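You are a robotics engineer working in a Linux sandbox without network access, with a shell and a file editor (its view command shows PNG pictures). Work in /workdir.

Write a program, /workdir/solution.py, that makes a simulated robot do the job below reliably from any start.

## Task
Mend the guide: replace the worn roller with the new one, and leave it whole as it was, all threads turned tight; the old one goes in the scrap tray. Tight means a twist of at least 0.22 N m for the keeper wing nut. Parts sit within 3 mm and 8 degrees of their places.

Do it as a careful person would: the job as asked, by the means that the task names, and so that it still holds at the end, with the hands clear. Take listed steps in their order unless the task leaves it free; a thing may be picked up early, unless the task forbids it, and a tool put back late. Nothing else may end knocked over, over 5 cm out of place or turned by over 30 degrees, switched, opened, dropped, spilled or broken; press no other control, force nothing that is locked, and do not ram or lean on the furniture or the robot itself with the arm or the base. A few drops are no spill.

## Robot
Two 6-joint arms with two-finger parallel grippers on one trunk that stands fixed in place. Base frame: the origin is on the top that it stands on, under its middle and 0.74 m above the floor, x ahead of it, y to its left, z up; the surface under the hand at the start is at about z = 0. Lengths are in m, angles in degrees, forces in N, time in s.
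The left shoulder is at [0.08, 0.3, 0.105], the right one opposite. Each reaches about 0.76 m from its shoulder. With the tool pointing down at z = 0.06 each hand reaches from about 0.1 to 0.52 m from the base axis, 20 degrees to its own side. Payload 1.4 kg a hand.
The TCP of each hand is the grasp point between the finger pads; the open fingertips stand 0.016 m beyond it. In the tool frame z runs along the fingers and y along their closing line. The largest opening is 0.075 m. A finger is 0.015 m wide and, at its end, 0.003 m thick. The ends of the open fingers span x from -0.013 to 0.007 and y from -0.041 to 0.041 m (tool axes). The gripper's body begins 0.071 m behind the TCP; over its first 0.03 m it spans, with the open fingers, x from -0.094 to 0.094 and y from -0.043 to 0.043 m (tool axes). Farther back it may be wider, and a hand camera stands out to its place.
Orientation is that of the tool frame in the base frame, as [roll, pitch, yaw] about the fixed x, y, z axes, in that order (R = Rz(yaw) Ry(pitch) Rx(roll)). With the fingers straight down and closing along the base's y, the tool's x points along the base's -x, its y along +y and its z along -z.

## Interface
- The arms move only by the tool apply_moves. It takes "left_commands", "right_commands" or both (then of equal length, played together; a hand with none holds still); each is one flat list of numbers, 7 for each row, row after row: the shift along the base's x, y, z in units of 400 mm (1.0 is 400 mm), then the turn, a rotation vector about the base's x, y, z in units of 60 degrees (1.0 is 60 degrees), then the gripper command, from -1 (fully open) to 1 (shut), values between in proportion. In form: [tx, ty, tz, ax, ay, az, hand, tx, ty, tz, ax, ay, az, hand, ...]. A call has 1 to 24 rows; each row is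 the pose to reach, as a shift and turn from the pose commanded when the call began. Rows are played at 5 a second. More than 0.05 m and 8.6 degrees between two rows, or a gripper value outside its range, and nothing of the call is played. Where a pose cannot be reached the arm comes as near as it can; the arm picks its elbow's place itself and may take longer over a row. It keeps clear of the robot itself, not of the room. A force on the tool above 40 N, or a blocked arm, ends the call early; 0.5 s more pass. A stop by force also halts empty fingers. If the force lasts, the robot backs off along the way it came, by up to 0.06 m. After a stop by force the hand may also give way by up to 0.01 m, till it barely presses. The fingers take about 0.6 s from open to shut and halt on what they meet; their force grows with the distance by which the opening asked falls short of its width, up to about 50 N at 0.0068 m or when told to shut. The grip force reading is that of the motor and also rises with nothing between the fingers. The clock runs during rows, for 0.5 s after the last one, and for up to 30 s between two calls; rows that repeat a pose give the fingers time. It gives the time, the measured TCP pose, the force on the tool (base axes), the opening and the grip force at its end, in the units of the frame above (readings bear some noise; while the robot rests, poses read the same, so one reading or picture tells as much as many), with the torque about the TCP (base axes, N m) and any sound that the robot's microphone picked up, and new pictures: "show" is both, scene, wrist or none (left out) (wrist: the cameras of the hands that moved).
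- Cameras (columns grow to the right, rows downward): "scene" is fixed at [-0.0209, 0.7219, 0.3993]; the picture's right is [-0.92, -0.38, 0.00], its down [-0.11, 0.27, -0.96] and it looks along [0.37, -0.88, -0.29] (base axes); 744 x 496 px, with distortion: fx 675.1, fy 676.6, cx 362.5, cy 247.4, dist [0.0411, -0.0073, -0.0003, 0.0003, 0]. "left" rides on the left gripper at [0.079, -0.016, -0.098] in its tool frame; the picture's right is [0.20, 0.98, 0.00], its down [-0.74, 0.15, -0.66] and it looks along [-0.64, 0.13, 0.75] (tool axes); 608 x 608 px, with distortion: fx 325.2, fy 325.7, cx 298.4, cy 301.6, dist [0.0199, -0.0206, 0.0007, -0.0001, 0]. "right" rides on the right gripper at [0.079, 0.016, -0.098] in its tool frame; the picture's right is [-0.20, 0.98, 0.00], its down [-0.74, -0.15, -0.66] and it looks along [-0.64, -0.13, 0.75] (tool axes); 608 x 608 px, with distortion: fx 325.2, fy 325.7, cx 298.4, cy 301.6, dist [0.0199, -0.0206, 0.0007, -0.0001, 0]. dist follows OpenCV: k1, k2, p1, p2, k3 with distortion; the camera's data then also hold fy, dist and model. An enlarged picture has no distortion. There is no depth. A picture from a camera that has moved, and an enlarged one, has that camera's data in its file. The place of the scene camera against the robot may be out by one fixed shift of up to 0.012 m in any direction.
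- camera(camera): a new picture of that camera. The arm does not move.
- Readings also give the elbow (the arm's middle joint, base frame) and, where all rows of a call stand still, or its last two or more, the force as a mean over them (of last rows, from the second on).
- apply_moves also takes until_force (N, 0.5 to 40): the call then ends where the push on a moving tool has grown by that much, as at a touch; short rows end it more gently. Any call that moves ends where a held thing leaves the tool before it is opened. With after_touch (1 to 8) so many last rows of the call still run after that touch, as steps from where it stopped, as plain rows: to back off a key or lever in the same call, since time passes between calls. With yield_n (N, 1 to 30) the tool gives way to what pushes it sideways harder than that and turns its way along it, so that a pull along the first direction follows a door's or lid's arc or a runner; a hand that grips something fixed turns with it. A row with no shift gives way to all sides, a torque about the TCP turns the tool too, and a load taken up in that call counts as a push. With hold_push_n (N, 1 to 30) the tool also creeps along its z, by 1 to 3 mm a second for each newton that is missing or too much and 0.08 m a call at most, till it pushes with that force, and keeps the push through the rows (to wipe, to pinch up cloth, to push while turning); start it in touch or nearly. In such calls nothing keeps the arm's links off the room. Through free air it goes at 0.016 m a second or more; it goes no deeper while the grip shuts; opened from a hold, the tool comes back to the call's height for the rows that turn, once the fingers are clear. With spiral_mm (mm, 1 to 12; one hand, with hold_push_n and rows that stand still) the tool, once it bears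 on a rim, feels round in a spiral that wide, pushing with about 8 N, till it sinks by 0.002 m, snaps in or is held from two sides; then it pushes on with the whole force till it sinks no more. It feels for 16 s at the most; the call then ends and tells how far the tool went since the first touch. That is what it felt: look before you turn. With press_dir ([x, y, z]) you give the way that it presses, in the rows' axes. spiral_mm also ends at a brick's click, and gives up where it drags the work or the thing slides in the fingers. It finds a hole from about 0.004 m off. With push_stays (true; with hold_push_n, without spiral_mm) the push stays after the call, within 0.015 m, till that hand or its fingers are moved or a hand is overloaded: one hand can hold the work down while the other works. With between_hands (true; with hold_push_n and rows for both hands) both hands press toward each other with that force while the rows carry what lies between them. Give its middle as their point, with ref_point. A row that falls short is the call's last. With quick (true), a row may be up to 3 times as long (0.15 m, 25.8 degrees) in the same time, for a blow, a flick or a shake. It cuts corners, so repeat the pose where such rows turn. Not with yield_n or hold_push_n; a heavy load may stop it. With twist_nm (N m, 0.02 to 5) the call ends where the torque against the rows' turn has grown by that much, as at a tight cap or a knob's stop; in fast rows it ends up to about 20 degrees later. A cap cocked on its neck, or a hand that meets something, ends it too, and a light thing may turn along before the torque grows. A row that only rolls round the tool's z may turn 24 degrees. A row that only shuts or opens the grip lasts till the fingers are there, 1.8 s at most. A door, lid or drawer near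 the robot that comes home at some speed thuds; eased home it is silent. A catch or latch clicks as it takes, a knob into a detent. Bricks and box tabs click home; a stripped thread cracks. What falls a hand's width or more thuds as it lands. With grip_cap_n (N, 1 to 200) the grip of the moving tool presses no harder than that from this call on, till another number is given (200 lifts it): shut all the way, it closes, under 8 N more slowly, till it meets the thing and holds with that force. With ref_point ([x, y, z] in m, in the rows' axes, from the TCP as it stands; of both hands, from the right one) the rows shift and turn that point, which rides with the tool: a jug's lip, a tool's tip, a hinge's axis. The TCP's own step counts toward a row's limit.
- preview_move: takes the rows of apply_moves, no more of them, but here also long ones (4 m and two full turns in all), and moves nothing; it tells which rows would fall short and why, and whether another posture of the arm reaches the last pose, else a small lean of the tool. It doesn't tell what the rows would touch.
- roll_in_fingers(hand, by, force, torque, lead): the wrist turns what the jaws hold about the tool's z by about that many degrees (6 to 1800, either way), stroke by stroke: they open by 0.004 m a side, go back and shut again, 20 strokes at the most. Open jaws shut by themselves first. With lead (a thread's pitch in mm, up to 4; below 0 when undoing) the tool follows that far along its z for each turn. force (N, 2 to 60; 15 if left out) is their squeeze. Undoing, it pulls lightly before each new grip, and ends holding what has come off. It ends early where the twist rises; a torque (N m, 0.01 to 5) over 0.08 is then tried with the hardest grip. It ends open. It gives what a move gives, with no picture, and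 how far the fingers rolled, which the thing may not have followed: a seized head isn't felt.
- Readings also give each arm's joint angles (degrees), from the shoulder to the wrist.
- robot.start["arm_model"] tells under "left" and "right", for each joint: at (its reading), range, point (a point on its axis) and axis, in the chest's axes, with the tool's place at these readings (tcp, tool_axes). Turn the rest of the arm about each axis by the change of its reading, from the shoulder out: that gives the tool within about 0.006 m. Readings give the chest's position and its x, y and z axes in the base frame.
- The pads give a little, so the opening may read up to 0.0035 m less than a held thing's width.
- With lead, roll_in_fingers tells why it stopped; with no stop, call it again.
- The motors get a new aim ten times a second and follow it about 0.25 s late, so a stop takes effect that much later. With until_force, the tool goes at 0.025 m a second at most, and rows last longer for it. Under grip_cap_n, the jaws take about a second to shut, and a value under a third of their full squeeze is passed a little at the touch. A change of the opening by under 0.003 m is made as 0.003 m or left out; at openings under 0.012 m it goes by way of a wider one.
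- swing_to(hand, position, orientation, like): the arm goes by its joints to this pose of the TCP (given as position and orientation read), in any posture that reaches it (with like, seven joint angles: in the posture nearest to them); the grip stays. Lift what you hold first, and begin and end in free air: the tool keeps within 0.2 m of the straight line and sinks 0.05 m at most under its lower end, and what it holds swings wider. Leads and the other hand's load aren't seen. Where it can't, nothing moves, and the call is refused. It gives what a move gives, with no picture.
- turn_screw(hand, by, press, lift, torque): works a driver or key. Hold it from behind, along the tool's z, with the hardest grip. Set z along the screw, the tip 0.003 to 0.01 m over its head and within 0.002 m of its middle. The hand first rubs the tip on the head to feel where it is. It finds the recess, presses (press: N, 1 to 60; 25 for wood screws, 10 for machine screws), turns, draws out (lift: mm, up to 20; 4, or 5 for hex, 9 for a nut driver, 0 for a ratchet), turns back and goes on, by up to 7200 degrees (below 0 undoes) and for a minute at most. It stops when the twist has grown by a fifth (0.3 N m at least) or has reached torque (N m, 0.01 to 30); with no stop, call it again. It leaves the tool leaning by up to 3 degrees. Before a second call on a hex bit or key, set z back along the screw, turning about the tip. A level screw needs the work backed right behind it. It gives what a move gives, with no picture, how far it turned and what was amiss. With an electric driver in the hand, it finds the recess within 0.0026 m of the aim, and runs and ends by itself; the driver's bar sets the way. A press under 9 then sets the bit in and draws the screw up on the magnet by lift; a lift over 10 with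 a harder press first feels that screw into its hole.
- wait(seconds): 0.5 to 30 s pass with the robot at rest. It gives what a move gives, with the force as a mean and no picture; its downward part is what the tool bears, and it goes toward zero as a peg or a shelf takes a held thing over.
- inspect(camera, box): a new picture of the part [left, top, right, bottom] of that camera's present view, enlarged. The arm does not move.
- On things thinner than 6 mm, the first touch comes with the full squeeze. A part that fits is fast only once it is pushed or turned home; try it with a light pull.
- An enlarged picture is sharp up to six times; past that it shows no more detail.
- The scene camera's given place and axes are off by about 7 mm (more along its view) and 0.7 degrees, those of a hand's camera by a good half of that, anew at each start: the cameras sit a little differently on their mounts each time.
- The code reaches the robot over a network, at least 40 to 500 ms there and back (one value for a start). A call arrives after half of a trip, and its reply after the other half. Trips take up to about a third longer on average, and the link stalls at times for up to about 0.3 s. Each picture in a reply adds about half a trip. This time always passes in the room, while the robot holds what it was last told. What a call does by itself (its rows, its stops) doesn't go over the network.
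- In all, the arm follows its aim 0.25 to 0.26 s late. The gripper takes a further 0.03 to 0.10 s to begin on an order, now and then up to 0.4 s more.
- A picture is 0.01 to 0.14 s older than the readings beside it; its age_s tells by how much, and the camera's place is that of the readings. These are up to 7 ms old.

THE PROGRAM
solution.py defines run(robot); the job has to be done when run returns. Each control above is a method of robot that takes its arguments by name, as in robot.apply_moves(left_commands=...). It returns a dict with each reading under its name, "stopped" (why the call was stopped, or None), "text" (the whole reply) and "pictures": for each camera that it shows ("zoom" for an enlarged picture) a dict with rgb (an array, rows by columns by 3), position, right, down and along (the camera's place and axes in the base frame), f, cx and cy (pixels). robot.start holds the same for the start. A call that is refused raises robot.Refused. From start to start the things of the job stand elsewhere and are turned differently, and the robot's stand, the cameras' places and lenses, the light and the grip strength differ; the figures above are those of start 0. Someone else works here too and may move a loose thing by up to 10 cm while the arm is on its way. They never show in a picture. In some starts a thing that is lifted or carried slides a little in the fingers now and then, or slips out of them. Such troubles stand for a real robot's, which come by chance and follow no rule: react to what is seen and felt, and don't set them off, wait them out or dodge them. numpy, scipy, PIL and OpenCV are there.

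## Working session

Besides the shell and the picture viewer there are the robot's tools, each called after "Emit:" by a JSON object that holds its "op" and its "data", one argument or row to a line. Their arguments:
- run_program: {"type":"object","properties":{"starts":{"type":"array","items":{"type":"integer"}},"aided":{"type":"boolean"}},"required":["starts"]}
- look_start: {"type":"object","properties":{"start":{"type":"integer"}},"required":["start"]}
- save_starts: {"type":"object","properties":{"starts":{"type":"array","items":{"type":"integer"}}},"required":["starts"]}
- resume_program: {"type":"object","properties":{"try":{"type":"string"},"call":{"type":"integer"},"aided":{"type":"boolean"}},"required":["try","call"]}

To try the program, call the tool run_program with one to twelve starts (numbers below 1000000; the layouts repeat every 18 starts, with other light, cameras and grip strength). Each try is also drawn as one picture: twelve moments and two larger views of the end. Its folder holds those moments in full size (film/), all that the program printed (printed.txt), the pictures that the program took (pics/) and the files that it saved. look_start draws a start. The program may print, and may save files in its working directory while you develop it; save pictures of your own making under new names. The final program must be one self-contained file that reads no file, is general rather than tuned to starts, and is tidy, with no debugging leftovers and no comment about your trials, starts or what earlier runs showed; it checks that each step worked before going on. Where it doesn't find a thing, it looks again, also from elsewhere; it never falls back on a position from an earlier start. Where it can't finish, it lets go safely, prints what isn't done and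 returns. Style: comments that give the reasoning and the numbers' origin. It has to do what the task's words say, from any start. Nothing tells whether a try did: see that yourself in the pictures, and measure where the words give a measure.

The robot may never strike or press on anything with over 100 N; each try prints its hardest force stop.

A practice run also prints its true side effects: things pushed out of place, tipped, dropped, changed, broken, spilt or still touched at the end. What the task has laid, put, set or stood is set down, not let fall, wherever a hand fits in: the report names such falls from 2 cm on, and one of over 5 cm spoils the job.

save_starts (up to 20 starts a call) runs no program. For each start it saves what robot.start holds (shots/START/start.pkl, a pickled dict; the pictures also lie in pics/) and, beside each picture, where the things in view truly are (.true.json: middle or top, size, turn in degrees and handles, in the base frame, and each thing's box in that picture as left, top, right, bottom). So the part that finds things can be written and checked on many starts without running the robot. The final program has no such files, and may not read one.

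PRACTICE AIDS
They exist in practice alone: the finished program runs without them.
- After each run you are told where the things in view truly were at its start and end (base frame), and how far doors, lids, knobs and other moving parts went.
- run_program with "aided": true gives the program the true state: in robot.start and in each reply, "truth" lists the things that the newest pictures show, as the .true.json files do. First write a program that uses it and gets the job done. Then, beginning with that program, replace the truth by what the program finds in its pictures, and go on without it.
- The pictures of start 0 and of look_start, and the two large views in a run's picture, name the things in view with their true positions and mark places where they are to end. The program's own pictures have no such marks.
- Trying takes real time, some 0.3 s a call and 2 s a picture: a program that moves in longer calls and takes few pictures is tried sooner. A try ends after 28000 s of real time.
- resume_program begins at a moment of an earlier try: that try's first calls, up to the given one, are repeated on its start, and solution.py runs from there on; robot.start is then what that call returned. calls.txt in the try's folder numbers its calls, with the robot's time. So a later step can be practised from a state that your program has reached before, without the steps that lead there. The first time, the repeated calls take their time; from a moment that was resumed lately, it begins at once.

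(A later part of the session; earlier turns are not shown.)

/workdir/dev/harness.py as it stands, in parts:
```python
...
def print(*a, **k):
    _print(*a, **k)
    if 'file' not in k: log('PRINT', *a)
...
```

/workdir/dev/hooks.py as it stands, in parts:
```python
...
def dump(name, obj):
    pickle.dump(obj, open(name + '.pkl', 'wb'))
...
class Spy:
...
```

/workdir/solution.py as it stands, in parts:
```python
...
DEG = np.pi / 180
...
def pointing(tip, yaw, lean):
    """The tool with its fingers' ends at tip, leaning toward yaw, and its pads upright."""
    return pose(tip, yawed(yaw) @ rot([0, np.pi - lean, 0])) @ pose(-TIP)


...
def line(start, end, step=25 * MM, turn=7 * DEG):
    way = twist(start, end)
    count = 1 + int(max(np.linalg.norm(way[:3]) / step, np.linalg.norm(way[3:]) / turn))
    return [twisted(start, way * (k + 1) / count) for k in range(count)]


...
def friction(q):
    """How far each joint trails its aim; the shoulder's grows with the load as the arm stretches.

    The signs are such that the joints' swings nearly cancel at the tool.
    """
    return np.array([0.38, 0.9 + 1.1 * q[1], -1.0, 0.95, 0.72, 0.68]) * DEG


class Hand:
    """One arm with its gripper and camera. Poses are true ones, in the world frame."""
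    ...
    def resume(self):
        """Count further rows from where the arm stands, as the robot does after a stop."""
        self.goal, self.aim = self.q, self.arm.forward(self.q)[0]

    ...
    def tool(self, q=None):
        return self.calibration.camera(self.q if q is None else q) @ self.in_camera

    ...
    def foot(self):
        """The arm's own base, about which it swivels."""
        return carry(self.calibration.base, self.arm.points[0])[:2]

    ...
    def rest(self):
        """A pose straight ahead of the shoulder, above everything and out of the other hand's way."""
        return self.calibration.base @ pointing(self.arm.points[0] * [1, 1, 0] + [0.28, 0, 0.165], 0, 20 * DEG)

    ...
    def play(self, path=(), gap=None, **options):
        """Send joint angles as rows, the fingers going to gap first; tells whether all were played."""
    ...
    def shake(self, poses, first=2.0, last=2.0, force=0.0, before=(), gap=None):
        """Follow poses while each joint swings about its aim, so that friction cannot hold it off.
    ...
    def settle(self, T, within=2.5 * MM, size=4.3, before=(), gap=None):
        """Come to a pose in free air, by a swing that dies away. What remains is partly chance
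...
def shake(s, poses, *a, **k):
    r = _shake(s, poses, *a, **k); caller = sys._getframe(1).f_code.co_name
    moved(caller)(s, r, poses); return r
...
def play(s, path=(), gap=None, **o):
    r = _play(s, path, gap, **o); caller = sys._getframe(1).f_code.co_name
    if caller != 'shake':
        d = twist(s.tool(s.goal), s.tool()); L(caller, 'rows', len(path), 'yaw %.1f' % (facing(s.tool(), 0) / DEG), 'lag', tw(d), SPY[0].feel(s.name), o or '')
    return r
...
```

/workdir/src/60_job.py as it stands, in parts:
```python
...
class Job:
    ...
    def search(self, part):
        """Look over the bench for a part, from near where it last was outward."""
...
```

```bash
cd /workdir; c() { sed -e 's/ M \[[^]]*\]//' | cut -c1-220; }; awk '/=== 1/,/=== 2/' runs/012_start1/log.txt | c | tail -48
```

```text
settle tip [-0.7 -43.5 112.4] miss [-1.0 0.7 3.4 | -0.6 -0.6 0.3] #70 t 220 F [-1.0, 1.2, -1.4] gap 62.3 gf 0 sag [ 0.2 -0.8  0.5 -0.6  0.1  0.4]
settle tip [0.9 -45.3 107.9] miss [0.7 -1.1 -1.1 | 0.0 0.1 -0.1] #71 t 224 F [-1.1, 2.1, -0.6] gap 62.3 gf 0 sag [ 0.2  0.3 -0.8  0.3  0.1  0.2]
turn rows 9 yaw 45.4 lag [0.4 1.6 0.8 | 0.9 -0.9 -3.0] #72 t 227 F [-1.3, 2.7, 0.3] gap 18.2 gf 21 
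settle tip [0.3 -45.2 111.6] miss [0.1 -0.9 2.1 | -0.1 -0.1 0.3] #73 t 233 F [2.0, -1.4, 0.6] gap 61.9 gf 0 sag [ 0.2  0.1 -0.6  0.3  0.1  0.2]
fit guide #75 0.77 n109 moved [1.4 0.8 0.1 | -0.0 0.0 0.1]
fit nut #75 0.78 n192 moved [0.2 0.2 -0.1 | -0.1 -0.0 -0.6] (0.2 -43.8 104.9 yaw 44.7 tilt 0.1) true mid [0.0 -44.0 116.0] yaw -135 tilt 0 err [0.2 0.2 -0.1]
settle tip [-0.1 -43.1 105.2] miss [-0.4 1.2 -4.2 | 0.4 0.4 -0.3] #76 t 239 F [1.0, -1.3, 1.2] gap 61.9 gf 0 sag [ 0.1  0.  -0.2  0.   0.  -0.1]
settle tip [-0.0 -44.1 110.7] miss [-0.3 0.1 1.3 | -0.0 -0.0 0.0] #77 t 243 F [-0.9, 1.4, -1.0] gap 61.9 gf 0 sag [ 0.2 -0.1 -0.7  0.2  0.   0.3]
turn rows 9 yaw 43.0 lag [-1.8 0.5 1.4 | 0.6 -0.7 -5.4] #78 t 246 F [-2.0, 2.6, -0.3] gap 18.2 gf 20 
settle tip [2.0 -43.1 117.8] miss [1.7 1.1 7.8 | -0.7 -0.6 0.2] #79 t 252 F [-1.0, 0.7, -0.5] gap 61.9 gf 0 sag [ 0.2 -0.1 -0.6  0.1  0.   0.2]
settle tip [-0.5 -44.8 102.1] miss [-0.7 -0.5 -7.9 | 0.6 0.7 0.1] #80 t 256 F [-0.4, 0.8, -1.4] gap 61.9 gf 0 sag [ 0.4  0.4 -0.1 -0.2  0.1  0.3]
settle tip [0.7 -44.8 114.4] miss [0.4 -0.6 4.4 | -0.4 -0.3 -0.3] #81 t 259 F [1.1, -1.2, 0.5] gap 61.9 gf 0 sag [ 0.3 -0.2 -0.5  0.1  0.1  0.2]
settle tip [1.2 -44.0 108.4] miss [0.9 0.2 -1.6 | 0.2 0.1 0.3] #82 t 263 F [0.7, -1.2, 1.0] gap 61.9 gf 0 sag [ 0.4 -0.1  0.  -0.2  0.2  0.5]
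fit guide #84 0.79 n102 moved [-0.3 0.4 0.0 | 0.0 0.0 0.0]
fit nut #84 0.77 n188 moved [0.1 0.2 0.0 | -0.1 -0.1 -0.4] (0.1 -43.8 105.5 yaw 42.6 tilt 0.1) true mid [0.0 -44.0 116.0] yaw 42 tilt 0 err [0.1 0.2 0.5]
turn rows 9 yaw 43.0 lag [-2.0 -0.5 -1.3 | 1.0 -1.1 -5.4] #85 t 269 F [-1.5, 1.1, -0.7] gap 18.6 gf 21 
settle tip [-0.2 -45.0 108.5] miss [-0.4 -0.8 -2.2 | 0.3 0.2 0.2] #86 t 274 F [-1.2, 1.1, -2.5] gap 62.3 gf 0 sag [ 0.4 -0.2  0.2 -0.3  0.1  0.3]
fit guide #88 0.82 n100 moved [0.1 0.0 -0.0 | -0.0 -0.0 0.0]
fit nut #88 0.78 n192 moved [0.1 0.2 -0.0 | -0.1 -0.1 0.5] (0.1 -43.8 106.1 yaw 43.5 tilt 0.1) true mid [0.0 -44.0 117.0] yaw -137 tilt 0 err [0.1 0.2 0.1]
turn rows 9 yaw 46.2 lag [-0.8 0.8 -0.6 | 0.5 -0.8 -2.2] #89 t 281 F [-0.9, 2.4, -0.2] gap 18.6 gf 21 
settle tip [-1.2 -44.6 109.8] miss [-1.4 -0.3 -1.5 | 0.1 -0.1 0.2] #90 t 286 F [-0.8, 1.0, -0.7] gap 62.3 gf 0 sag [ 0.3 -0.5  0.4 -0.4  0.1  0.2]
fit guide #92 0.76 n104 moved [0.3 0.4 -0.1 | -0.0 0.0 -0.0]
fit nut #92 0.78 n188 moved [0.1 0.2 0.0 | -0.1 -0.1 -0.8] (0.1 -43.8 106.8 yaw 45.4 tilt 0.2) true mid [0.0 -44.0 118.0] yaw 45 tilt 0 err [0.1 0.2 -0.2]
turn rows 9 yaw 42.9 lag [-0.9 0.7 -1.3 | 0.8 -0.8 -5.5] #93 t 292 F [-1.6, 2.3, -3.7] gap 18.6 gf 21 
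settle tip [0.6 -44.5 116.4] miss [0.3 -0.2 4.5 | -0.3 -0.5 -0.1] #94 t 298 F [0.5, -0.9, 0.1] gap 62.3 gf 0 sag [ 0.2 -0.3 -0.1 -0.  -0.  -0.1]
settle tip [-1.0 -43.7 106.6] miss [-1.2 0.5 -5.3 | 0.2 0.4 -0.2] #95 t 302 F [0.0, 1.5, -1.1] gap 62.3 gf 0 sag [ 0.1 -0.1  0.3 -0.3 -0.1 -0. ]
settle tip [0.8 -43.4 111.1] miss [0.5 0.8 -0.9 | 0.2 0.2 -0.1] #96 t 305 F [-0.1, -0.6, -0.3] gap 62.3 gf 0 sag [ 0.1  0.1 -1.   0.5 -0.   0.1]
fit guide #98 0.81 n97 moved [0.4 0.3 0.1 | -0.0 -0.1 0.1]
fit nut #98 0.76 n193 moved [0.1 0.2 -0.0 | -0.1 -0.0 1.6] (0.1 -43.8 107.4 yaw 44.5 tilt 0.1) true mid [0.0 -44.0 118.0] yaw -136 tilt 0 err [0.1 0.2 0.4]
turn rows 9 yaw 45.2 lag [-3.4 -3.7 10.7 | -1.2 -0.7 -3.3] #99 t 311 F [-2.1, 1.2, -0.6] gap 17.9 gf 18 
settle tip [0.6 -43.6 109.4] miss [0.3 0.6 -3.1 | 0.4 0.4 0.2] #100 t 317 F [0.9, -0.8, -0.2] gap 61.6 gf 0 sag [ 0.2 -0.  -0.8  0.4  0.   0.2]
settle tip [0.5 -45.6 116.2] miss [0.2 -1.3 3.7 | -0.3 -0.2 -0.2] #101 t 321 F [-1.7, 0.8, -1.8] gap 61.6 gf 0 sag [ 0.3 -0.5 -0.5  0.1  0.   0.1]
settle tip [-1.0 -43.5 111.2] miss [-1.3 0.7 -1.3 | 0.1 0.1 0.1] #102 t 324 F [-1.8, 1.1, 0.1] gap 61.6 gf 0 sag [ 0.2 -0.6  0.3 -0.3  0.   0.2]
fit guide #104 0.68 n103 moved [-0.2 -0.1 -0.4 | 0.0 -0.0 0.1]
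fit nut #104 0.20 n199 moved [0.5 -0.1 0.0 | -1.6 0.5 10.2] (0.5 -44.1 108.0 yaw 55.4 tilt 1.7) true mid [0.0 44.0 111.0] yaw -90 tilt 0 err [0.6 -87.8 8.0]
fit nut #104 0.21 n200 moved [0.7 -0.4 -0.2 | -2.1 0.2 -48.0] (0.7 -44.4 107.8 yaw 57.2 tilt 2.1) true mid [0.0 44.0 111.0] yaw -90 tilt 0 err [0.9 -88.0 7.8]
fit nut #104 0.15 n195 moved [0.8 -0.6 -0.4 | -0.6 -0.1 -13.2] (0.8 -44.6 107.6 yaw -27.9 tilt 0.6) true mid [0.0 44.0 111.0] yaw -90 tilt 0 err [0.8 -88.4 7.6]
turn rows 5 yaw -48.7 lag [-2.0 -2.8 -4.7 | 0.4 0.6 -5.2] #105 t 330 F [3.3, -2.7, 2.1] gap 16.0 gf 0 
COMES_OFF #105 t330 wing nut
  comes_off tip [0.4 -45.5 119.3] miss [0.1 -1.3 0.7 | -0.5 -0.4 -0.3] #106 t 333 F [0.4, -0.7, 0.2] gap 16.0 gf 0
-> True
unscrew rows 1 yaw -43.9 lag [0.2 -0.7 0.2 | -0.1 -0.1 -0.1] #107 t 334 F [1.4, -1.3, 1.7] gap 0.0 gf 40 
LIFT #107 t334 left wing nut
PRINT Trying again: the wing nut slipped out of the fingers.
RECOVER #108 t336
  recover rows 1 yaw -44.1 lag [-0.8 -0.5 0.3 | 0.1 -0.1 -0.1] #109 t 338 F [-0.1, -1.2, 0.0] gap 14.1 gf 0 
  slide tip [-0.0 -47.9 140.5] miss [0.4 -0.5 5.9 | -0.9 -0.8 -0.1] #110 t 341 F [-1.7, 1.3, -2.2] gap 14.1 gf 0
=== 2 collar off #110 t341 real 580
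```

```bash
cd /workdir; c() { sed -e 's/ M \[[^]]*\]//' -e 's/ sag \[.*//' | cut -c1-200; }; awk '/=== 1/,/=== 2/' runs/012_start11/log.txt | c | tail -22
```

```text
settle tip [0.8 -44.8 111.9] miss [0.5 -0.6 -0.6 | 0.1 0.2 0.0] #93 t 283 F [1.1, 0.4, 0.1] gap 62.2 gf 0
fit guide #95 0.79 n125 moved [-0.3 -0.5 0.3 | -0.0 -0.0 -0.1]
fit nut #95 0.76 n195 moved [-0.3 0.4 -0.5 | 0.0 -0.1 20.6] (-0.3 -43.6 107.5 yaw 72.7 tilt 0.1) true mid [0.0 -44.0 118.0] yaw 73 tilt 0 err [-0.3 0.4 0.5]
settle tip [-1.3 -44.5 114.5] miss [-1.6 -0.3 2.4 | -0.2 -0.2 -0.1] #96 t 289 F [-0.3, -0.3, -0.5] gap 62.2 gf 0
settle tip [1.9 -44.3 110.3] miss [1.6 -0.1 -1.7 | 0.1 0.3 0.0] #97 t 293 F [-0.1, -0.9, 0.2] gap 62.2 gf 0
turn rows 8 yaw 50.1 lag [-1.1 -2.1 4.9 | -0.2 -1.2 -4.7] #98 t 296 F [-2.8, 2.4, -1.5] gap 17.8 gf 16 
settle tip [0.7 -43.7 113.0] miss [0.4 0.5 0.5 | 0.0 -0.2 0.1] #99 t 302 F [2.2, -0.6, 0.6] gap 61.4 gf 0
fit guide #101 0.72 n117 moved [-0.2 -0.4 0.1 | 0.1 0.0 -0.1]
fit nut #101 0.10 n200 moved [0.5 -0.1 -0.4 | -1.2 0.1 10.8] (0.5 -44.1 107.6 yaw 60.8 tilt 1.2) true mid [0.0 44.0 111.0] yaw -90 tilt 0 err [0.5 -87.9 7.6]
fit nut #101 0.10 n200 moved [0.4 -0.3 -0.4 | -1.4 -0.5 -49.4] (0.4 -44.3 107.6 yaw 60.7 tilt 1.4) true mid [0.0 44.0 111.0] yaw -90 tilt 0 err [0.4 -88.0 7.6]
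fit nut #101 0.12 n200 moved [0.5 0.1 -0.2 | -1.3 -0.4 69.9] (0.5 -43.9 107.8 yaw 60.0 tilt 1.3) true mid [0.0 44.0 111.0] yaw -90 tilt 0 err [0.3 -87.7 7.8]
turn rows 5 yaw -41.8 lag [0.0 -3.7 -6.4 | 0.7 0.4 -4.7] #102 t 307 F [2.8, -2.0, 1.6] gap 16.3 gf 0 
COMES_OFF #102 t307 wing nut
  comes_off tip [-0.6 -45.7 116.0] miss [-0.9 -1.5 -2.6 | 0.2 -0.1 -0.2] #103 t 309 F [0.6, -0.4, 0.2] gap 16.3 gf 0
-> True
unscrew rows 1 yaw -37.3 lag [0.8 0.7 -0.0 | 0.3 -0.1 0.1] #104 t 311 F [0.4, -0.9, -0.4] gap 0.0 gf 43 
LIFT #104 t311 left wing nut
PRINT Trying again: the wing nut slipped out of the fingers.
RECOVER #105 t313
  recover rows 1 yaw -37.0 lag [-0.0 -0.1 -0.0 | -0.0 0.0 -0.0] #106 t 314 F [-1.0, -0.2, -0.1] gap 14.1 gf 0 
  slide tip [3.1 -47.7 134.7] miss [2.4 -1.7 0.2 | -0.2 -0.6 0.1] #107 t 317 F [-0.4, 0.1, 0.6] gap 14.1 gf 0
=== 2 collar off #107 t317 real 568
```

```bash
cd /workdir
cat dev/x3.py; ls runs/011_start1; for s in 0 13 11 1; do grep -E "^ *settle" runs/012_start$s/log.txt | python3 -c "
import sys,re,numpy as np
m=np.array([[float(x) for x in re.search(r'miss \[([^|]*)',l).group(1).split()] for l in sys.stdin]); print(len(m),m.mean(0).round(1),m.std(0).round(1))"; done
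```

```text
def run(robot):
    R=Spy(robot); H=Hand(R,'left'); rng=np.random.default_rng(1); sg=np.sign(SHAKE); out={}
    def raw(qs,**kw):
        rows=[H.arm.forward(q)[0] for q in qs]
        nums=[[*twist(H.aim,T)/np.repeat([.4,60*DEG],3),-1] for T in rows]
        H.read(R.apply_moves(left_commands=np.ravel(nums).tolist(),**kw)); H.aim=rows[-1]; H.goal=qs[-1]
    for name,p,lean in(('near',[.33,.33,.17],20),('far',[.51,.28,.18],38)):
        T=pointing(np.array(p),0,lean*DEG); H.move(T); q0=H.goal; res=[]
        log(name,q0/DEG)
        for k in range(5):
            s=(-1)**k; a=H.goal; b=q0+s*4*DEG*sg
            raw([a+(b-a)*t for t in(.2,.4,.6,.8,1,1)]); res.append((b-H.q)*sg/DEG)
        res=np.array(res)[1:]; b=(res[1::2].mean(0)-res[0::2].mean(0))/2; sag=-res.mean(0)*sg
        log(' b',np.round(b,2).tolist(),'sag',np.round(sag,2).tolist(),'rep',np.round(abs(res[:2]-res[2:]).max(0),2).tolist()); b=np.maximum(b,.2)
        out[name,'b']=(q0,b,sag,H.arm.forward(q0)[1])
        alt=lambda n:(-1.)**np.arange(n)
        pats={'A3':(np.linspace(3,1,10)*alt(10),True),'A3slow':(np.linspace(3,1,10)*alt(10),False),'B4':(np.linspace(4.5,1,12)*alt(12),True),'D':(np.linspace(2.2,.7,12)*(-1.)**(np.arange(12)//2),True),'c2':(2*alt(10),True),'c3':(3*alt(8),True)}
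        for pn,(pat,quick) in pats.items():
            E=[]
            for k in range(4):
                off=q0+3*DEG*sg*(-1)**(k//2); a=H.goal
                qs=[(a+off)/2,off,off,off,q0]+[q0+(-1)**k*x*b*DEG*sg for x in pat]+[q0]
                try: raw(qs,**({'quick':True} if quick else {}))
                except robot.Refused as e: log('refused',pn); break
                E.append(H.q-q0)
            if len(E)<4: continue
            E=np.array(E); out[name,pn]=E; J=H.arm.forward(q0)[1]
            log('  %-7s'%pn,'mean',np.round(E.mean(0)/DEG,2).tolist(),'hist',np.round((E[:2].mean(0)-E[2:].mean(0))/2/DEG*sg,2).tolist(),'phase',np.round((E[0::2].mean(0)-E[1::2].mean(0))/2/DEG*sg,2).tolist(),'cart sd',((E@J[:3].T).std(0)/MM))
    dump('data',out)
calls.txt
data.pkl
film
film.png
log.txt
pics
printed.txt
solution.py
times.txt
50 [ 0.1 -0.  -0. ] [0.6 0.6 0.6]
53 [0. 0. 0.] [0.7 0.6 0.9]
101 [ 0.2 -0.   0. ] [1.2 0.9 1.5]
113 [ 0.1  0.1 -0. ] [0.9 0.9 2.5]
```

```bash
cd /workdir; cat runs/011_start1/log.txt | cut -c1-230; cat runs/011_start0/log.txt | tail -8 | cut -c1-230; head -5 runs/012_start1/calls.txt | cut -c1-300; head -20 runs/012_start1/times.txt; head -20 runs/012_start0/times.txt
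```

```text
near [-6.9 -8.2 98.2 70.1 87.7 -6.5]
 b [0.45, 0.74, 0.9, 0.78, 0.88, 0.73] sag [0.12, -0.1, 0.15, 0.16, 0.08, 0.12] rep [0.25, 0.27, 0.43, 0.17, 0.16, 0.33]
  A3      mean [-0.05, 0.07, 0.19, -0.03, -0.04, -0.2] hist [-0.03, -0.01, -0.06, 0.02, 0.1, 0.11] phase [0.04, 0.13, 0.03, 0.02, 0.08, 0.03] cart sd [0.5 0.4 0.5]
  A3slow  mean [0.08, 0.0, 0.17, 0.05, 0.09, -0.03] hist [0.03, 0.01, 0.08, 0.08, 0.14, 0.17] phase [0.05, -0.02, -0.16, -0.06, -0.02, -0.01] cart sd [0.5 0.4 0.7]
  B4      mean [-0.08, 0.07, 0.22, -0.06, -0.04, -0.21] hist [-0.02, 0.08, 0.05, -0.01, 0.02, 0.05] phase [-0.06, 0.05, 0.08, 0.01, -0.01, -0.03] cart sd [0.4 0.3 0.2]
  D       mean [-0.04, 0.1, 0.03, 0.03, -0.05, -0.11] hist [0.09, -0.07, 0.1, 0.07, 0.07, 0.02] phase [-0.02, 0.02, -0.11, -0.07, -0.07, 0.01] cart sd [0.1 0.3 1.1]
  c2      mean [0.02, -0.03, 0.26, -0.08, 0.06, -0.01] hist [-0.06, -0.04, -0.08, 0.0, 0.04, -0.04] phase [0.05, -0.1, -0.24, -0.19, -0.02, -0.03] cart sd [0.4 0.5 0.7]
  c3      mean [0.08, 0.04, 0.29, -0.09, 0.17, -0.03] hist [0.07, -0.07, 0.03, 0.09, 0.07, 0.06] phase [-0.18, -0.43, -0.74, -0.43, -0.33, -0.31] cart sd [1.2 0.3 1.6]
far [ 3.  13.4 79.3 49.3 91.9  2.4]
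 b [0.24, 1.18, 1.13, 1.09, 0.75, 0.6] sag [0.08, 0.13, 0.04, 0.21, 0.09, 0.02] rep [0.2, 0.53, 1.07, 0.66, 0.1, 0.22]
  A3      mean [-0.01, -0.0, 0.15, 0.06, 0.1, -0.02] hist [0.11, 0.01, -0.14, -0.05, 0.16, 0.19] phase [0.07, 0.17, 0.12, 0.1, -0.04, -0.0] cart sd [0.4 0.8 1.2]
  A3slow  mean [0.12, 0.27, -0.02, 0.15, 0.08, 0.01] hist [0.11, -0.12, -0.12, -0.04, 0.13, 0.23] phase [0.09, 0.11, 0.06, 0.01, 0.1, 0.14] cart sd [0.6 1.3 0.5]
  B4      mean [-0.03, 0.03, 0.42, -0.12, 0.04, -0.11] hist [-0.02, -0.03, 0.06, 0.07, 0.01, 0.01] phase [0.13, 0.07, -0.09, -0.14, 0.01, 0.01] cart sd [0.6 1.2 1. ]
  D       mean [-0.09, 0.2, 0.29, 0.03, -0.01, -0.1] hist [0.12, 0.07, 0.03, 0.04, 0.09, 0.06] phase [-0.02, -0.04, -0.29, -0.13, -0.03, -0.09] cart sd [0.5 0.8 2.1]
  c2      mean [0.04, 0.04, 0.42, -0.13, 0.07, -0.07] hist [0.11, 0.16, -0.07, -0.1, 0.17, 0.17] phase [0.11, 0.05, -0.13, -0.25, -0.02, -0.03] cart sd [0.8 1.  1.6]
  c3      mean [0.01, 0.3, 0.0, 0.1, 0.03, -0.16] hist [-0.02, 0.2, 0.52, 0.12, -0.04, 0.03] phase [0.11, -0.6, -0.87, -0.53, -0.19, -0.1] cart sd [2.1 1.3 1.9]
far [ 3.1 13.4 79.3 49.3 91.9  2.4]
 b [0.22, 1.33, 1.26, 1.1, 0.48, 0.75] sag [-0.11, 0.07, 0.13, 0.06, -0.06, -0.1] rep [0.25, 0.18, 0.27, 0.22, 0.34, 0.16]
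  A3      mean [-0.03, 0.13, 0.01, 0.11, 0.13, 0.06] hist [-0.01, -0.0, -0.06, 0.04, 0.04, -0.01] phase [0.07, 0.07, -0.01, 0.02, -0.01, 0.06] cart sd [0.6 0.7 0.9]
  A3slow  mean [-0.04, -0.02, 0.18, 0.09, 0.03, 0.1] hist [-0.04, -0.04, -0.07, -0.03, 0.07, -0.07] phase [0.1, 0.01, -0.01, 0.03, 0.02, 0.0] cart sd [0.3 0.9 0.3]
  B4      mean [-0.07, 0.16, -0.01, 0.15, 0.04, 0.05] hist [-0.02, -0.04, -0.03, -0.04, 0.06, 0.04] phase [0.02, 0.03, -0.14, -0.12, -0.03, 0.0] cart sd [0.2 0.4 0.9]
  D       mean [-0.1, 0.2, 0.24, -0.04, -0.09, 0.01] hist [0.03, 0.12, 0.23, 0.06, -0.0, 0.02] phase [0.11, -0.21, -0.1, -0.09, -0.01, -0.0] cart sd [0.7 1.  1.2]
  c2      mean [-0.08, 0.22, 0.22, -0.09, -0.05, 0.03] hist [0.11, 0.05, 0.01, 0.01, 0.09, 0.05] phase [0.03, -0.2, -0.59, -0.29, 0.02, -0.09] cart sd [1.  0.7 1.8]
  c3      mean [-0.1, 0.2, 0.02, 0.14, -0.03, -0.01] hist [-0.02, 0.19, 0.21, 0.02, -0.06, -0.08] phase [0.05, -0.55, -0.86, -0.46, -0.17, -0.3] cart sd [2.1 0.8 0.5]
1 5.1 s apply_moves
2 5.6 s camera
3 11.4 s apply_moves
4 11.8 s camera
5 21.7 s apply_moves
1 apply_moves 8052.3 5.08 5.1
2 camera 8057.4 1.90 None
3 apply_moves 8060.1 5.84 11.4
4 camera 8066.0 2.12 None
5 apply_moves 8076.9 8.65 21.7
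6 camera 8085.6 1.84 None
7 apply_moves 8088.1 6.54 28.6
8 camera 8094.6 2.20 None
9 apply_moves 8097.4 5.87 34.5
10 camera 8103.3 2.24 None
11 apply_moves 8106.4 2.09 37.0
12 apply_moves 8108.5 4.33 41.6
13 camera 8112.8 2.42 None
14 inspect 8115.3 1.60 None
15 apply_moves 8118.0 3.71 47.0
16 apply_moves 8121.7 5.76 51.4
17 camera 8127.5 1.29 None
18 inspect 8128.8 1.69 None
19 apply_moves 8131.5 4.48 57.9
20 apply_moves 8136.0 3.92 61.6
1 apply_moves 8051.1 4.73 4.8
2 camera 8055.9 1.12 None
3 apply_moves 8057.7 4.64 10.2
4 camera 8062.4 1.56 None
5 apply_moves 8070.6 8.32 19.4
6 camera 8079.0 1.58 None
7 apply_moves 8081.2 6.31 25.3
8 camera 8087.5 1.47 None
9 apply_moves 8089.9 4.71 30.2
10 camera 8094.6 1.05 None
11 apply_moves 8096.4 1.39 31.7
12 apply_moves 8097.9 3.84 35.7
13 camera 8101.7 1.64 None
14 inspect 8103.4 1.16 None
15 apply_moves 8106.0 3.28 39.6
16 apply_moves 8109.3 4.18 43.6
17 camera 8113.5 1.64 None
18 inspect 8115.1 0.99 None
19 apply_moves 8117.4 16.50 47.6
20 apply_moves 8134.0 8.62 53.2
```

```bash
cd /workdir; cat > dev/x4.py <<'E'
def run(robot):
    R=Spy(robot); H=Hand(R,'left'); rng=np.random.default_rng(int(time.time()*1e3)%100000); out=[]
    H.shake([H.rest()]*16,4.5,1,before=line(H.tool(),H.rest())); H.resume()
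    alt=lambda n:(-1.)**np.arange(n,0,-1); one=np.ones(6)
    pats={'A':(np.linspace(4.3,1,12),one),'B':(np.linspace(3.3,1,12),one),'C':(np.linspace(2.6,1,12),one),'D':(np.linspace(3.3,1.5,12),one),
          'E':(np.linspace(3.3,.8,18),one),'G':(np.linspace(2.3,1.5,8),one),'H':(np.linspace(3.3,1,12),np.array([1,.7,1,1,1,1])),
          'I':(np.linspace(3.3,1,12),np.array([1,1,-1,1,1,1])),'J':(np.linspace(3.3,1,12),np.array([1,1,1,-1,1,1])),'K':(np.linspace(3.3,1,12),np.array([1,1.3,.8,1,1,1]))}
    for name,r,lean in(('P1',.46,19),('P2',.40,12),('P3',.33,22)):
        T=pointing(np.r_[H.foot()+r*np.array([np.cos(.2),np.sin(.2)]),.112],.2,lean*DEG); H.settle(T,before=line(H.tool(H.goal),T),within=1); H.sag*=0; q0=H.goal; sg=np.sign(friction(q0))
        for k in range(4):
            s=(-1)**k; a=H.goal; b=q0+s*3*DEG*sg
            H.play([a+(b-a)*t for t in(.2,.4,.6,.8,1,1)]); out.append((name,'b',s,0,q0,H.q-b))
        for k in range(4 if name!='P3' else 2):
            for pn,(pat,w) in pats.items():
                s=rng.choice([-1,1]); ph=rng.choice([-1,1]); off=q0+3*DEG*sg*s; a=H.goal
                H.play([(a+off)/2,off,off,q0]+[q0+ph*x*friction(q0)*w for x in pat*alt(len(pat))]+[q0])
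                out.append((name,pn,s,ph,q0,H.q-q0))
    dump('data',out)
E
cat src/*.py dev/hooks.py dev/x4.py > solution.py
```

```text
(no output)
```

Emit:
{"op": "run_program", "data": {
  "starts": [1,11,3,8,10,12,17],
  "aided": true
}}

```text
start 1: the program ran to its end; ended at 489 s after 116 calls; force stops 0; side effects: none; picture: runs/013_start1/film.png
truly, at the start (base frame, m): new roller middle [0.235, -0.2, 0.032], turned 125.0 degrees; new roller middle [0.39, -0.019, 0.052], turned -90.0 degrees; keeper plate middle [0.39, 0.025, 0.088], turned -90.0 degrees; spacer collar middle [0.39, 0.069, 0.096], turned -90.0 degrees; spacer collar middle [0.39, -0.019, 0.096], turned -90.0 degrees; keeper wing nut middle [0.39, 0.069, 0.111], turned -90.0 degrees; keeper wing nut middle [0.39, -0.019, 0.111], turned -90.0 degrees; worn roller middle [0.39, 0.069, 0.052], turned -90.0 degrees; guide scrap top [0.373, -0.201, 0.014], turned 6.0 degrees; scrap tray middle [0.373, -0.201, 0.024], turned 6.0 degrees; guide bracket middle [0.395, 0.025, 0.062], turned -90.0 degrees; gate guide kitting board middle [0.375, 0.025, 0.008], turned -90.0 degrees; green work t-shirt middle [0.343, 0.592, 0.044], its own corners (two of the hem, then the upper outer ends) [[0.437, 0.6, 0.003], [0.333, 0.574, 0.002], [0.424, 0.721, 0.012], [0.412, 0.533, 0.001]], the middle of its top edge [0.233, 0.624, 0.005], 12% lying open; guide leaflet middle [0.648, 0.039, 0.133], turned -89.0 degrees
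truly, at the end (base frame, m): new roller middle [0.235, -0.2, 0.032], turned 125.0 degrees; new roller middle [0.39, -0.019, 0.052], turned -90.0 degrees; keeper plate middle [0.39, 0.025, 0.088], turned -90.0 degrees; spacer collar middle [0.39, 0.069, 0.096], turned -90.0 degrees; spacer collar middle [0.39, -0.019, 0.096], turned -90.0 degrees; keeper wing nut middle [0.39, 0.069, 0.111], turned -90.0 degrees; keeper wing nut middle [0.39, -0.019, 0.111], turned -90.0 degrees; worn roller middle [0.39, 0.069, 0.052], turned -90.0 degrees; guide scrap top [0.373, -0.201, 0.014], turned 6.0 degrees; scrap tray middle [0.373, -0.201, 0.024], turned 6.0 degrees; green work t-shirt middle [0.343, 0.592, 0.044], its own corners (two of the hem, then the upper outer ends) [[0.437, 0.6, 0.003], [0.333, 0.574, 0.002], [0.424, 0.721, 0.012], [0.412, 0.533, 0.001]], the middle of its top edge [0.233, 0.624, 0.005], 12% lying open; guide bracket middle [0.395, 0.025, 0.062], turned -90.0 degrees; gate guide kitting board middle [0.375, 0.025, 0.008], turned -90.0 degrees; guide leaflet middle [0.648, 0.039, 0.133], turned -89.0 degrees

start 11: the program ran to its end; ended at 480 s after 116 calls; force stops 0; side effects: none; picture: runs/013_start11/film.png
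truly, at the start (base frame, m): new roller middle [0.24, -0.05, 0.032], turned -141.0 degrees; new roller middle [0.39, 0.031, 0.052], turned -90.0 degrees; keeper plate middle [0.39, 0.075, 0.088], turned -90.0 degrees; spacer collar middle [0.39, 0.119, 0.096], turned -90.0 degrees; spacer collar middle [0.39, 0.031, 0.096], turned -90.0 degrees; keeper wing nut middle [0.39, 0.119, 0.111], turned -90.0 degrees; keeper wing nut middle [0.39, 0.031, 0.111], turned -90.0 degrees; worn roller middle [0.39, 0.119, 0.052], turned -90.0 degrees; guide scrap top [0.45, -0.16, 0.014], turned -90.0 degrees; scrap tray middle [0.45, -0.16, 0.024], turned -90.0 degrees; guide bracket middle [0.395, 0.075, 0.062], turned -90.0 degrees; gate guide kitting board middle [0.375, 0.075, 0.008], turned -90.0 degrees; green work t-shirt middle [0.343, 0.642, 0.044], its own corners (two of the hem, then the upper outer ends) [[0.437, 0.65, 0.003], [0.333, 0.624, 0.002], [0.424, 0.771, 0.012], [0.412, 0.583, 0.001]], the middle of its top edge [0.233, 0.674, 0.005], 12% lying open; guide leaflet middle [0.644, 0.003, 0.133], turned -91.0 degrees
truly, at the end (base frame, m): new roller middle [0.24, -0.05, 0.032], turned -141.0 degrees; new roller middle [0.39, 0.031, 0.052], turned -90.0 degrees; keeper plate middle [0.39, 0.075, 0.088], turned -90.0 degrees; spacer collar middle [0.39, 0.119, 0.096], turned -90.0 degrees; spacer collar middle [0.39, 0.031, 0.096], turned -90.0 degrees; keeper wing nut middle [0.39, 0.119, 0.111], turned -90.0 degrees; keeper wing nut middle [0.39, 0.031, 0.111], turned -90.0 degrees; worn roller middle [0.39, 0.119, 0.052], turned -90.0 degrees; guide scrap top [0.45, -0.16, 0.014], turned -90.0 degrees; scrap tray middle [0.45, -0.16, 0.024],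 turned -90.0 degrees; green work t-shirt middle [0.343, 0.642, 0.044], its own corners (two of the hem, then the upper outer ends) [[0.437, 0.65, 0.003], [0.333, 0.624, 0.002], [0.424, 0.771, 0.012], [0.412, 0.583, 0.001]], the middle of its top edge [0.233, 0.674, 0.005], 12% lying open; guide bracket middle [0.395, 0.075, 0.062], turned -90.0 degrees; gate guide kitting board middle [0.375, 0.075, 0.008], turned -90.0 degrees; guide leaflet middle [0.644, 0.003, 0.133], turned -91.0 degrees

start 3: the program ran to its end; ended at 473 s after 116 calls; force stops 0; side effects: none; picture: runs/013_start3/film.png
truly, at the start (base frame, m): bronze washer middle [0.39, 0.169, 0.026], turned -90.0 degrees; bronze washer middle [0.39, 0.081, 0.026], turned -90.0 degrees; bronze washer middle [0.39, 0.169, 0.078], turned -90.0 degrees; bronze washer middle [0.39, 0.081, 0.078], turned -90.0 degrees; new roller middle [0.199, -0.087, 0.028], turned -127.0 degrees; new roller middle [0.39, 0.081, 0.052], turned -90.0 degrees; keeper plate middle [0.39, 0.125, 0.088], turned -90.0 degrees; spacer collar middle [0.39, 0.169, 0.096], turned -90.0 degrees; spacer collar middle [0.39, 0.081, 0.096], turned -90.0 degrees; keeper wing nut middle [0.39, 0.169, 0.111], turned -90.0 degrees; keeper wing nut middle [0.39, 0.081, 0.111], turned -90.0 degrees; worn roller middle [0.39, 0.169, 0.052], turned -90.0 degrees; guide scrap top [0.45, -0.11, 0.014], turned -90.0 degrees; guide bracket middle [0.395, 0.125, 0.062], turned -90.0 degrees; gate guide kitting board middle [0.375, 0.125, 0.008], turned -90.0 degrees; scrap tray middle [0.45, -0.11, 0.024], turned -90.0 degrees
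truly, at the end (base frame, m): bronze washer middle [0.39, 0.169, 0.026], turned -90.0 degrees; bronze washer middle [0.39, 0.081, 0.026], turned -90.0 degrees; bronze washer middle [0.39, 0.169, 0.078], turned -90.0 degrees; bronze washer middle [0.39, 0.081, 0.078], turned -90.0 degrees; new roller middle [0.199, -0.087, 0.028], turned -127.0 degrees; new roller middle [0.39, 0.081, 0.052], turned -90.0 degrees; keeper plate middle [0.39, 0.125, 0.088], turned -90.0 degrees; spacer collar middle [0.39, 0.169, 0.096], turned -90.0 degrees; spacer collar middle [0.39, 0.081, 0.096], turned -90.0 degrees; keeper wing nut middle [0.39, 0.169, 0.111], turned -90.0 degrees; keeper wing nut middle [0.39, 0.081, 0.111], turned -90.0 degrees; worn roller middle [0.39, 0.169, 0.052], turned -90.0 degrees; guide scrap top [0.45, -0.11, 0.014], turned -90.0 degrees; scrap tray middle [0.45, -0.11, 0.024], turned -90.0 degrees; guide bracket middle [0.395, 0.125, 0.062], turned -90.0 degrees; gate guide kitting board middle [0.375, 0.125, 0.008], turned -90.0 degrees

start 8: the program ran to its end; ended at 446 s after 116 calls; force stops 0; side effects: none; picture: runs/013_start8/film.png
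truly, at the start (base frame, m): bronze washer middle [0.39, 0.169, 0.026], turned -90.0 degrees; bronze washer middle [0.39, 0.081, 0.026], turned -90.0 degrees; bronze washer middle [0.39, 0.169, 0.078], turned -90.0 degrees; bronze washer middle [0.39, 0.081, 0.078], turned -90.0 degrees; new roller middle [0.234, -0.095, 0.032], turned 123.0 degrees; new roller middle [0.39, 0.081, 0.052], turned -90.0 degrees; keeper plate middle [0.39, 0.125, 0.088], turned -90.0 degrees; spacer collar middle [0.39, 0.169, 0.096], turned -90.0 degrees; spacer collar middle [0.39, 0.081, 0.096], turned -90.0 degrees; keeper wing nut middle [0.39, 0.169, 0.111], turned -90.0 degrees; keeper wing nut middle [0.39, 0.081, 0.111], turned -90.0 degrees; worn roller middle [0.39, 0.169, 0.052], turned -90.0 degrees; guide scrap top [0.45, -0.11, 0.014], turned -90.0 degrees; guide bracket middle [0.395, 0.125, 0.062], turned -90.0 degrees; gate guide kitting board middle [0.375, 0.125, 0.008], turned -90.0 degrees; scrap tray middle [0.45, -0.11, 0.024], turned -90.0 degrees
truly, at the end (base frame, m): bronze washer middle [0.39, 0.169, 0.026], turned -90.0 degrees; bronze washer middle [0.39, 0.081, 0.026], turned -90.0 degrees; bronze washer middle [0.39, 0.169, 0.078], turned -90.0 degrees; bronze washer middle [0.39, 0.081, 0.078], turned -90.0 degrees; new roller middle [0.39, 0.081, 0.052], turned -90.0 degrees; keeper plate middle [0.39, 0.125, 0.088], turned -90.0 degrees; spacer collar middle [0.39, 0.169, 0.096], turned -90.0 degrees; spacer collar middle [0.39, 0.081, 0.096], turned -90.0 degrees; keeper wing nut middle [0.39, 0.169, 0.111], turned -90.0 degrees; keeper wing nut middle [0.39, 0.081, 0.111], turned -90.0 degrees; worn roller middle [0.39, 0.169, 0.052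], turned -90.0 degrees; guide scrap top [0.45, -0.11, 0.014], turned -90.0 degrees; scrap tray middle [0.45, -0.11, 0.024], turned -90.0 degrees; guide bracket middle [0.395, 0.125, 0.062], turned -90.0 degrees; gate guide kitting board middle [0.375, 0.125, 0.008], turned -90.0 degrees; green work t-shirt middle [0.343, 0.692, 0.044], its own corners (two of the hem, then the upper outer ends) [[0.437, 0.7, 0.003], [0.333, 0.674, 0.002], [0.424, 0.821, 0.012], [0.412, 0.633, 0.001]], the middle of its top edge [0.233, 0.724, 0.005], 12% lying open

start 10: the program ran to its end; ended at 500 s after 116 calls; force stops 0; side effects: none; picture: runs/013_start10/film.png
truly, at the start (base frame, m): bronze washer middle [0.39, 0.169, 0.026], turned -90.0 degrees; bronze washer middle [0.39, 0.081, 0.026], turned -90.0 degrees; bronze washer middle [0.39, 0.169, 0.078], turned -90.0 degrees; bronze washer middle [0.39, 0.081, 0.078], turned -90.0 degrees; new roller middle [0.267, -0.129, 0.032], turned -97.0 degrees; new roller middle [0.39, 0.081, 0.052], turned -90.0 degrees; keeper plate middle [0.39, 0.125, 0.088], turned -90.0 degrees; spacer collar middle [0.39, 0.169, 0.096], turned -90.0 degrees; spacer collar middle [0.39, 0.081, 0.096], turned -90.0 degrees; keeper wing nut middle [0.39, 0.169, 0.111], turned -90.0 degrees; keeper wing nut middle [0.39, 0.081, 0.111], turned -90.0 degrees; worn roller middle [0.39, 0.169, 0.052], turned -90.0 degrees; guide scrap top [0.45, -0.11, 0.014], turned -90.0 degrees; guide bracket middle [0.395, 0.125, 0.062], turned -90.0 degrees; gate guide kitting board middle [0.375, 0.125, 0.008], turned -90.0 degrees; scrap tray middle [0.45, -0.11, 0.024], turned -90.0 degrees
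truly, at the end (base frame, m): bronze washer middle [0.39, 0.169, 0.026], turned -90.0 degrees; bronze washer middle [0.39, 0.081, 0.026], turned -90.0 degrees; bronze washer middle [0.39, 0.169, 0.078], turned -90.0 degrees; new roller middle [0.267, -0.129, 0.032], turned -97.0 degrees; new roller middle [0.39, 0.081, 0.052], turned -90.0 degrees; keeper plate middle [0.39, 0.125, 0.088], turned -90.0 degrees; spacer collar middle [0.39, 0.169, 0.096], turned -90.0 degrees; keeper wing nut middle [0.39, 0.169, 0.111], turned -90.0 degrees; keeper wing nut middle [0.39, 0.081, 0.111], turned -90.0 degrees; worn roller middle [0.39, 0.169, 0.052], turned -90.0 degrees; guide scrap top [0.45, -0.11, 0.014], turned -90.0 degrees; scrap tray middle [0.45, -0.11, 0.024], turned -90.0 degrees; guide bracket middle [0.395, 0.125, 0.062], turned -90.0 degrees; gate guide kitting board middle [0.375, 0.125, 0.008], turned -90.0 degrees; guide leaflet middle [0.64, 0.125, 0.133], turned -90.0 degrees

start 12: the program ran to its end; ended at 445 s after 116 calls; force stops 0; side effects: none; picture: runs/013_start12/film.png
truly, at the start (base frame, m): bronze washer middle [0.39, 0.119, 0.026], turned -90.0 degrees; bronze washer middle [0.39, 0.031, 0.026], turned -90.0 degrees; bronze washer middle [0.39, 0.119, 0.078], turned -90.0 degrees; bronze washer middle [0.39, 0.031, 0.078], turned -90.0 degrees; new roller middle [0.273, -0.064, 0.032], turned 50.0 degrees; new roller middle [0.39, 0.031, 0.052], turned -90.0 degrees; keeper plate middle [0.39, 0.075, 0.088], turned -90.0 degrees; spacer collar middle [0.39, 0.119, 0.096], turned -90.0 degrees; spacer collar middle [0.39, 0.031, 0.096], turned -90.0 degrees; keeper wing nut middle [0.39, 0.119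, 0.111], turned -90.0 degrees; keeper wing nut middle [0.39, 0.031, 0.111], turned -90.0 degrees; worn roller middle [0.39, 0.119, 0.052], turned -90.0 degrees; guide scrap top [0.45, -0.16, 0.014], turned -90.0 degrees; scrap tray middle [0.45, -0.16, 0.024], turned -90.0 degrees; guide bracket middle [0.395, 0.075, 0.062], turned -90.0 degrees; gate guide kitting board middle [0.375, 0.075, 0.008], turned -90.0 degrees
truly, at the end (base frame, m): bronze washer middle [0.39, 0.119, 0.026], turned -90.0 degrees; bronze washer middle [0.39, 0.031, 0.026], turned -90.0 degrees; bronze washer middle [0.39, 0.119, 0.078], turned -90.0 degrees; bronze washer middle [0.39, 0.031, 0.078], turned -90.0 degrees; new roller middle [0.273, -0.064, 0.032], turned 50.0 degrees; new roller middle [0.39, 0.031, 0.052], turned -90.0 degrees; keeper plate middle [0.39, 0.075, 0.088], turned -90.0 degrees; spacer collar middle [0.39, 0.119, 0.096], turned -90.0 degrees; spacer collar middle [0.39, 0.031, 0.096], turned -90.0 degrees; keeper wing nut middle [0.39, 0.119, 0.111], turned -90.0 degrees; keeper wing nut middle [0.39, 0.031, 0.111], turned -90.0 degrees; worn roller middle [0.39, 0.119, 0.052], turned -90.0 degrees; guide scrap top [0.45, -0.16, 0.014], turned -90.0 degrees; scrap tray middle [0.45, -0.16, 0.024], turned -90.0 degrees; guide bracket middle [0.395, 0.075, 0.062], turned -90.0 degrees; gate guide kitting board middle [0.375, 0.075, 0.008], turned -90.0 degrees

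start 17: the program ran to its end; ended at 444 s after 116 calls; force stops 0; side effects: none; picture: runs/013_start17/film.png
truly, at the start (base frame, m): bronze washer middle [0.39, 0.119, 0.026], turned -90.0 degrees; bronze washer middle [0.39, 0.031, 0.026], turned -90.0 degrees; bronze washer middle [0.39, 0.119, 0.078], turned -90.0 degrees; bronze washer middle [0.39, 0.031, 0.078], turned -90.0 degrees; new roller middle [0.203, -0.113, 0.029], turned -63.0 degrees; new roller middle [0.39, 0.031, 0.052], turned -90.0 degrees; keeper plate middle [0.39, 0.075, 0.088], turned -90.0 degrees; spacer collar middle [0.39, 0.119, 0.096], turned -90.0 degrees; spacer collar middle [0.39, 0.031, 0.096], turned -90.0 degrees; keeper wing nut middle [0.39, 0.119, 0.111], turned -90.0 degrees; keeper wing nut middle [0.39, 0.031, 0.111], turned -90.0 degrees; worn roller middle [0.39, 0.119, 0.052], turned -90.0 degrees; guide scrap top [0.45, -0.16, 0.014], turned -90.0 degrees; scrap tray middle [0.45, -0.16, 0.024], turned -90.0 degrees; guide bracket middle [0.395, 0.075, 0.062], turned -90.0 degrees; gate guide kitting board middle [0.375, 0.075, 0.008], turned -90.0 degrees
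truly, at the end (base frame, m): bronze washer middle [0.39, 0.119, 0.026], turned -90.0 degrees; bronze washer middle [0.39, 0.031, 0.026], turned -90.0 degrees; bronze washer middle [0.39, 0.119, 0.078], turned -90.0 degrees; bronze washer middle [0.39, 0.031, 0.078], turned -90.0 degrees; new roller middle [0.39, 0.031, 0.052], turned -90.0 degrees; keeper plate middle [0.39, 0.075, 0.088], turned -90.0 degrees; spacer collar middle [0.39, 0.119, 0.096], turned -90.0 degrees; spacer collar middle [0.39, 0.031, 0.096], turned -90.0 degrees; keeper wing nut middle [0.39, 0.031, 0.111], turned -90.0 degrees; worn roller middle [0.39, 0.119, 0.052], turned -90.0 degrees; guide scrap top [0.45, -0.16, 0.014], turned -90.0 degrees; scrap tray middle [0.45, -0.16, 0.024], turned -90.0 degrees; green work t-shirt middle [0.343, 0.642, 0.044], its own corners (two of the hem, then the upper outer ends) [[0.437, 0.65, 0.003], [0.333, 0.624, 0.002], [0.424, 0.771, 0.012], [0.412, 0.583, 0.001]], the middle of its top edge [0.233, 0.674, 0.005], 12% lying open; guide bracket middle [0.395, 0.075, 0.062], turned -90.0 degrees; gate guide kitting board middle [0.375, 0.075, 0.008], turned -90.0 degrees; guide leaflet middle [0.647, 0.065, 0.133], turned -91.0 degrees
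```

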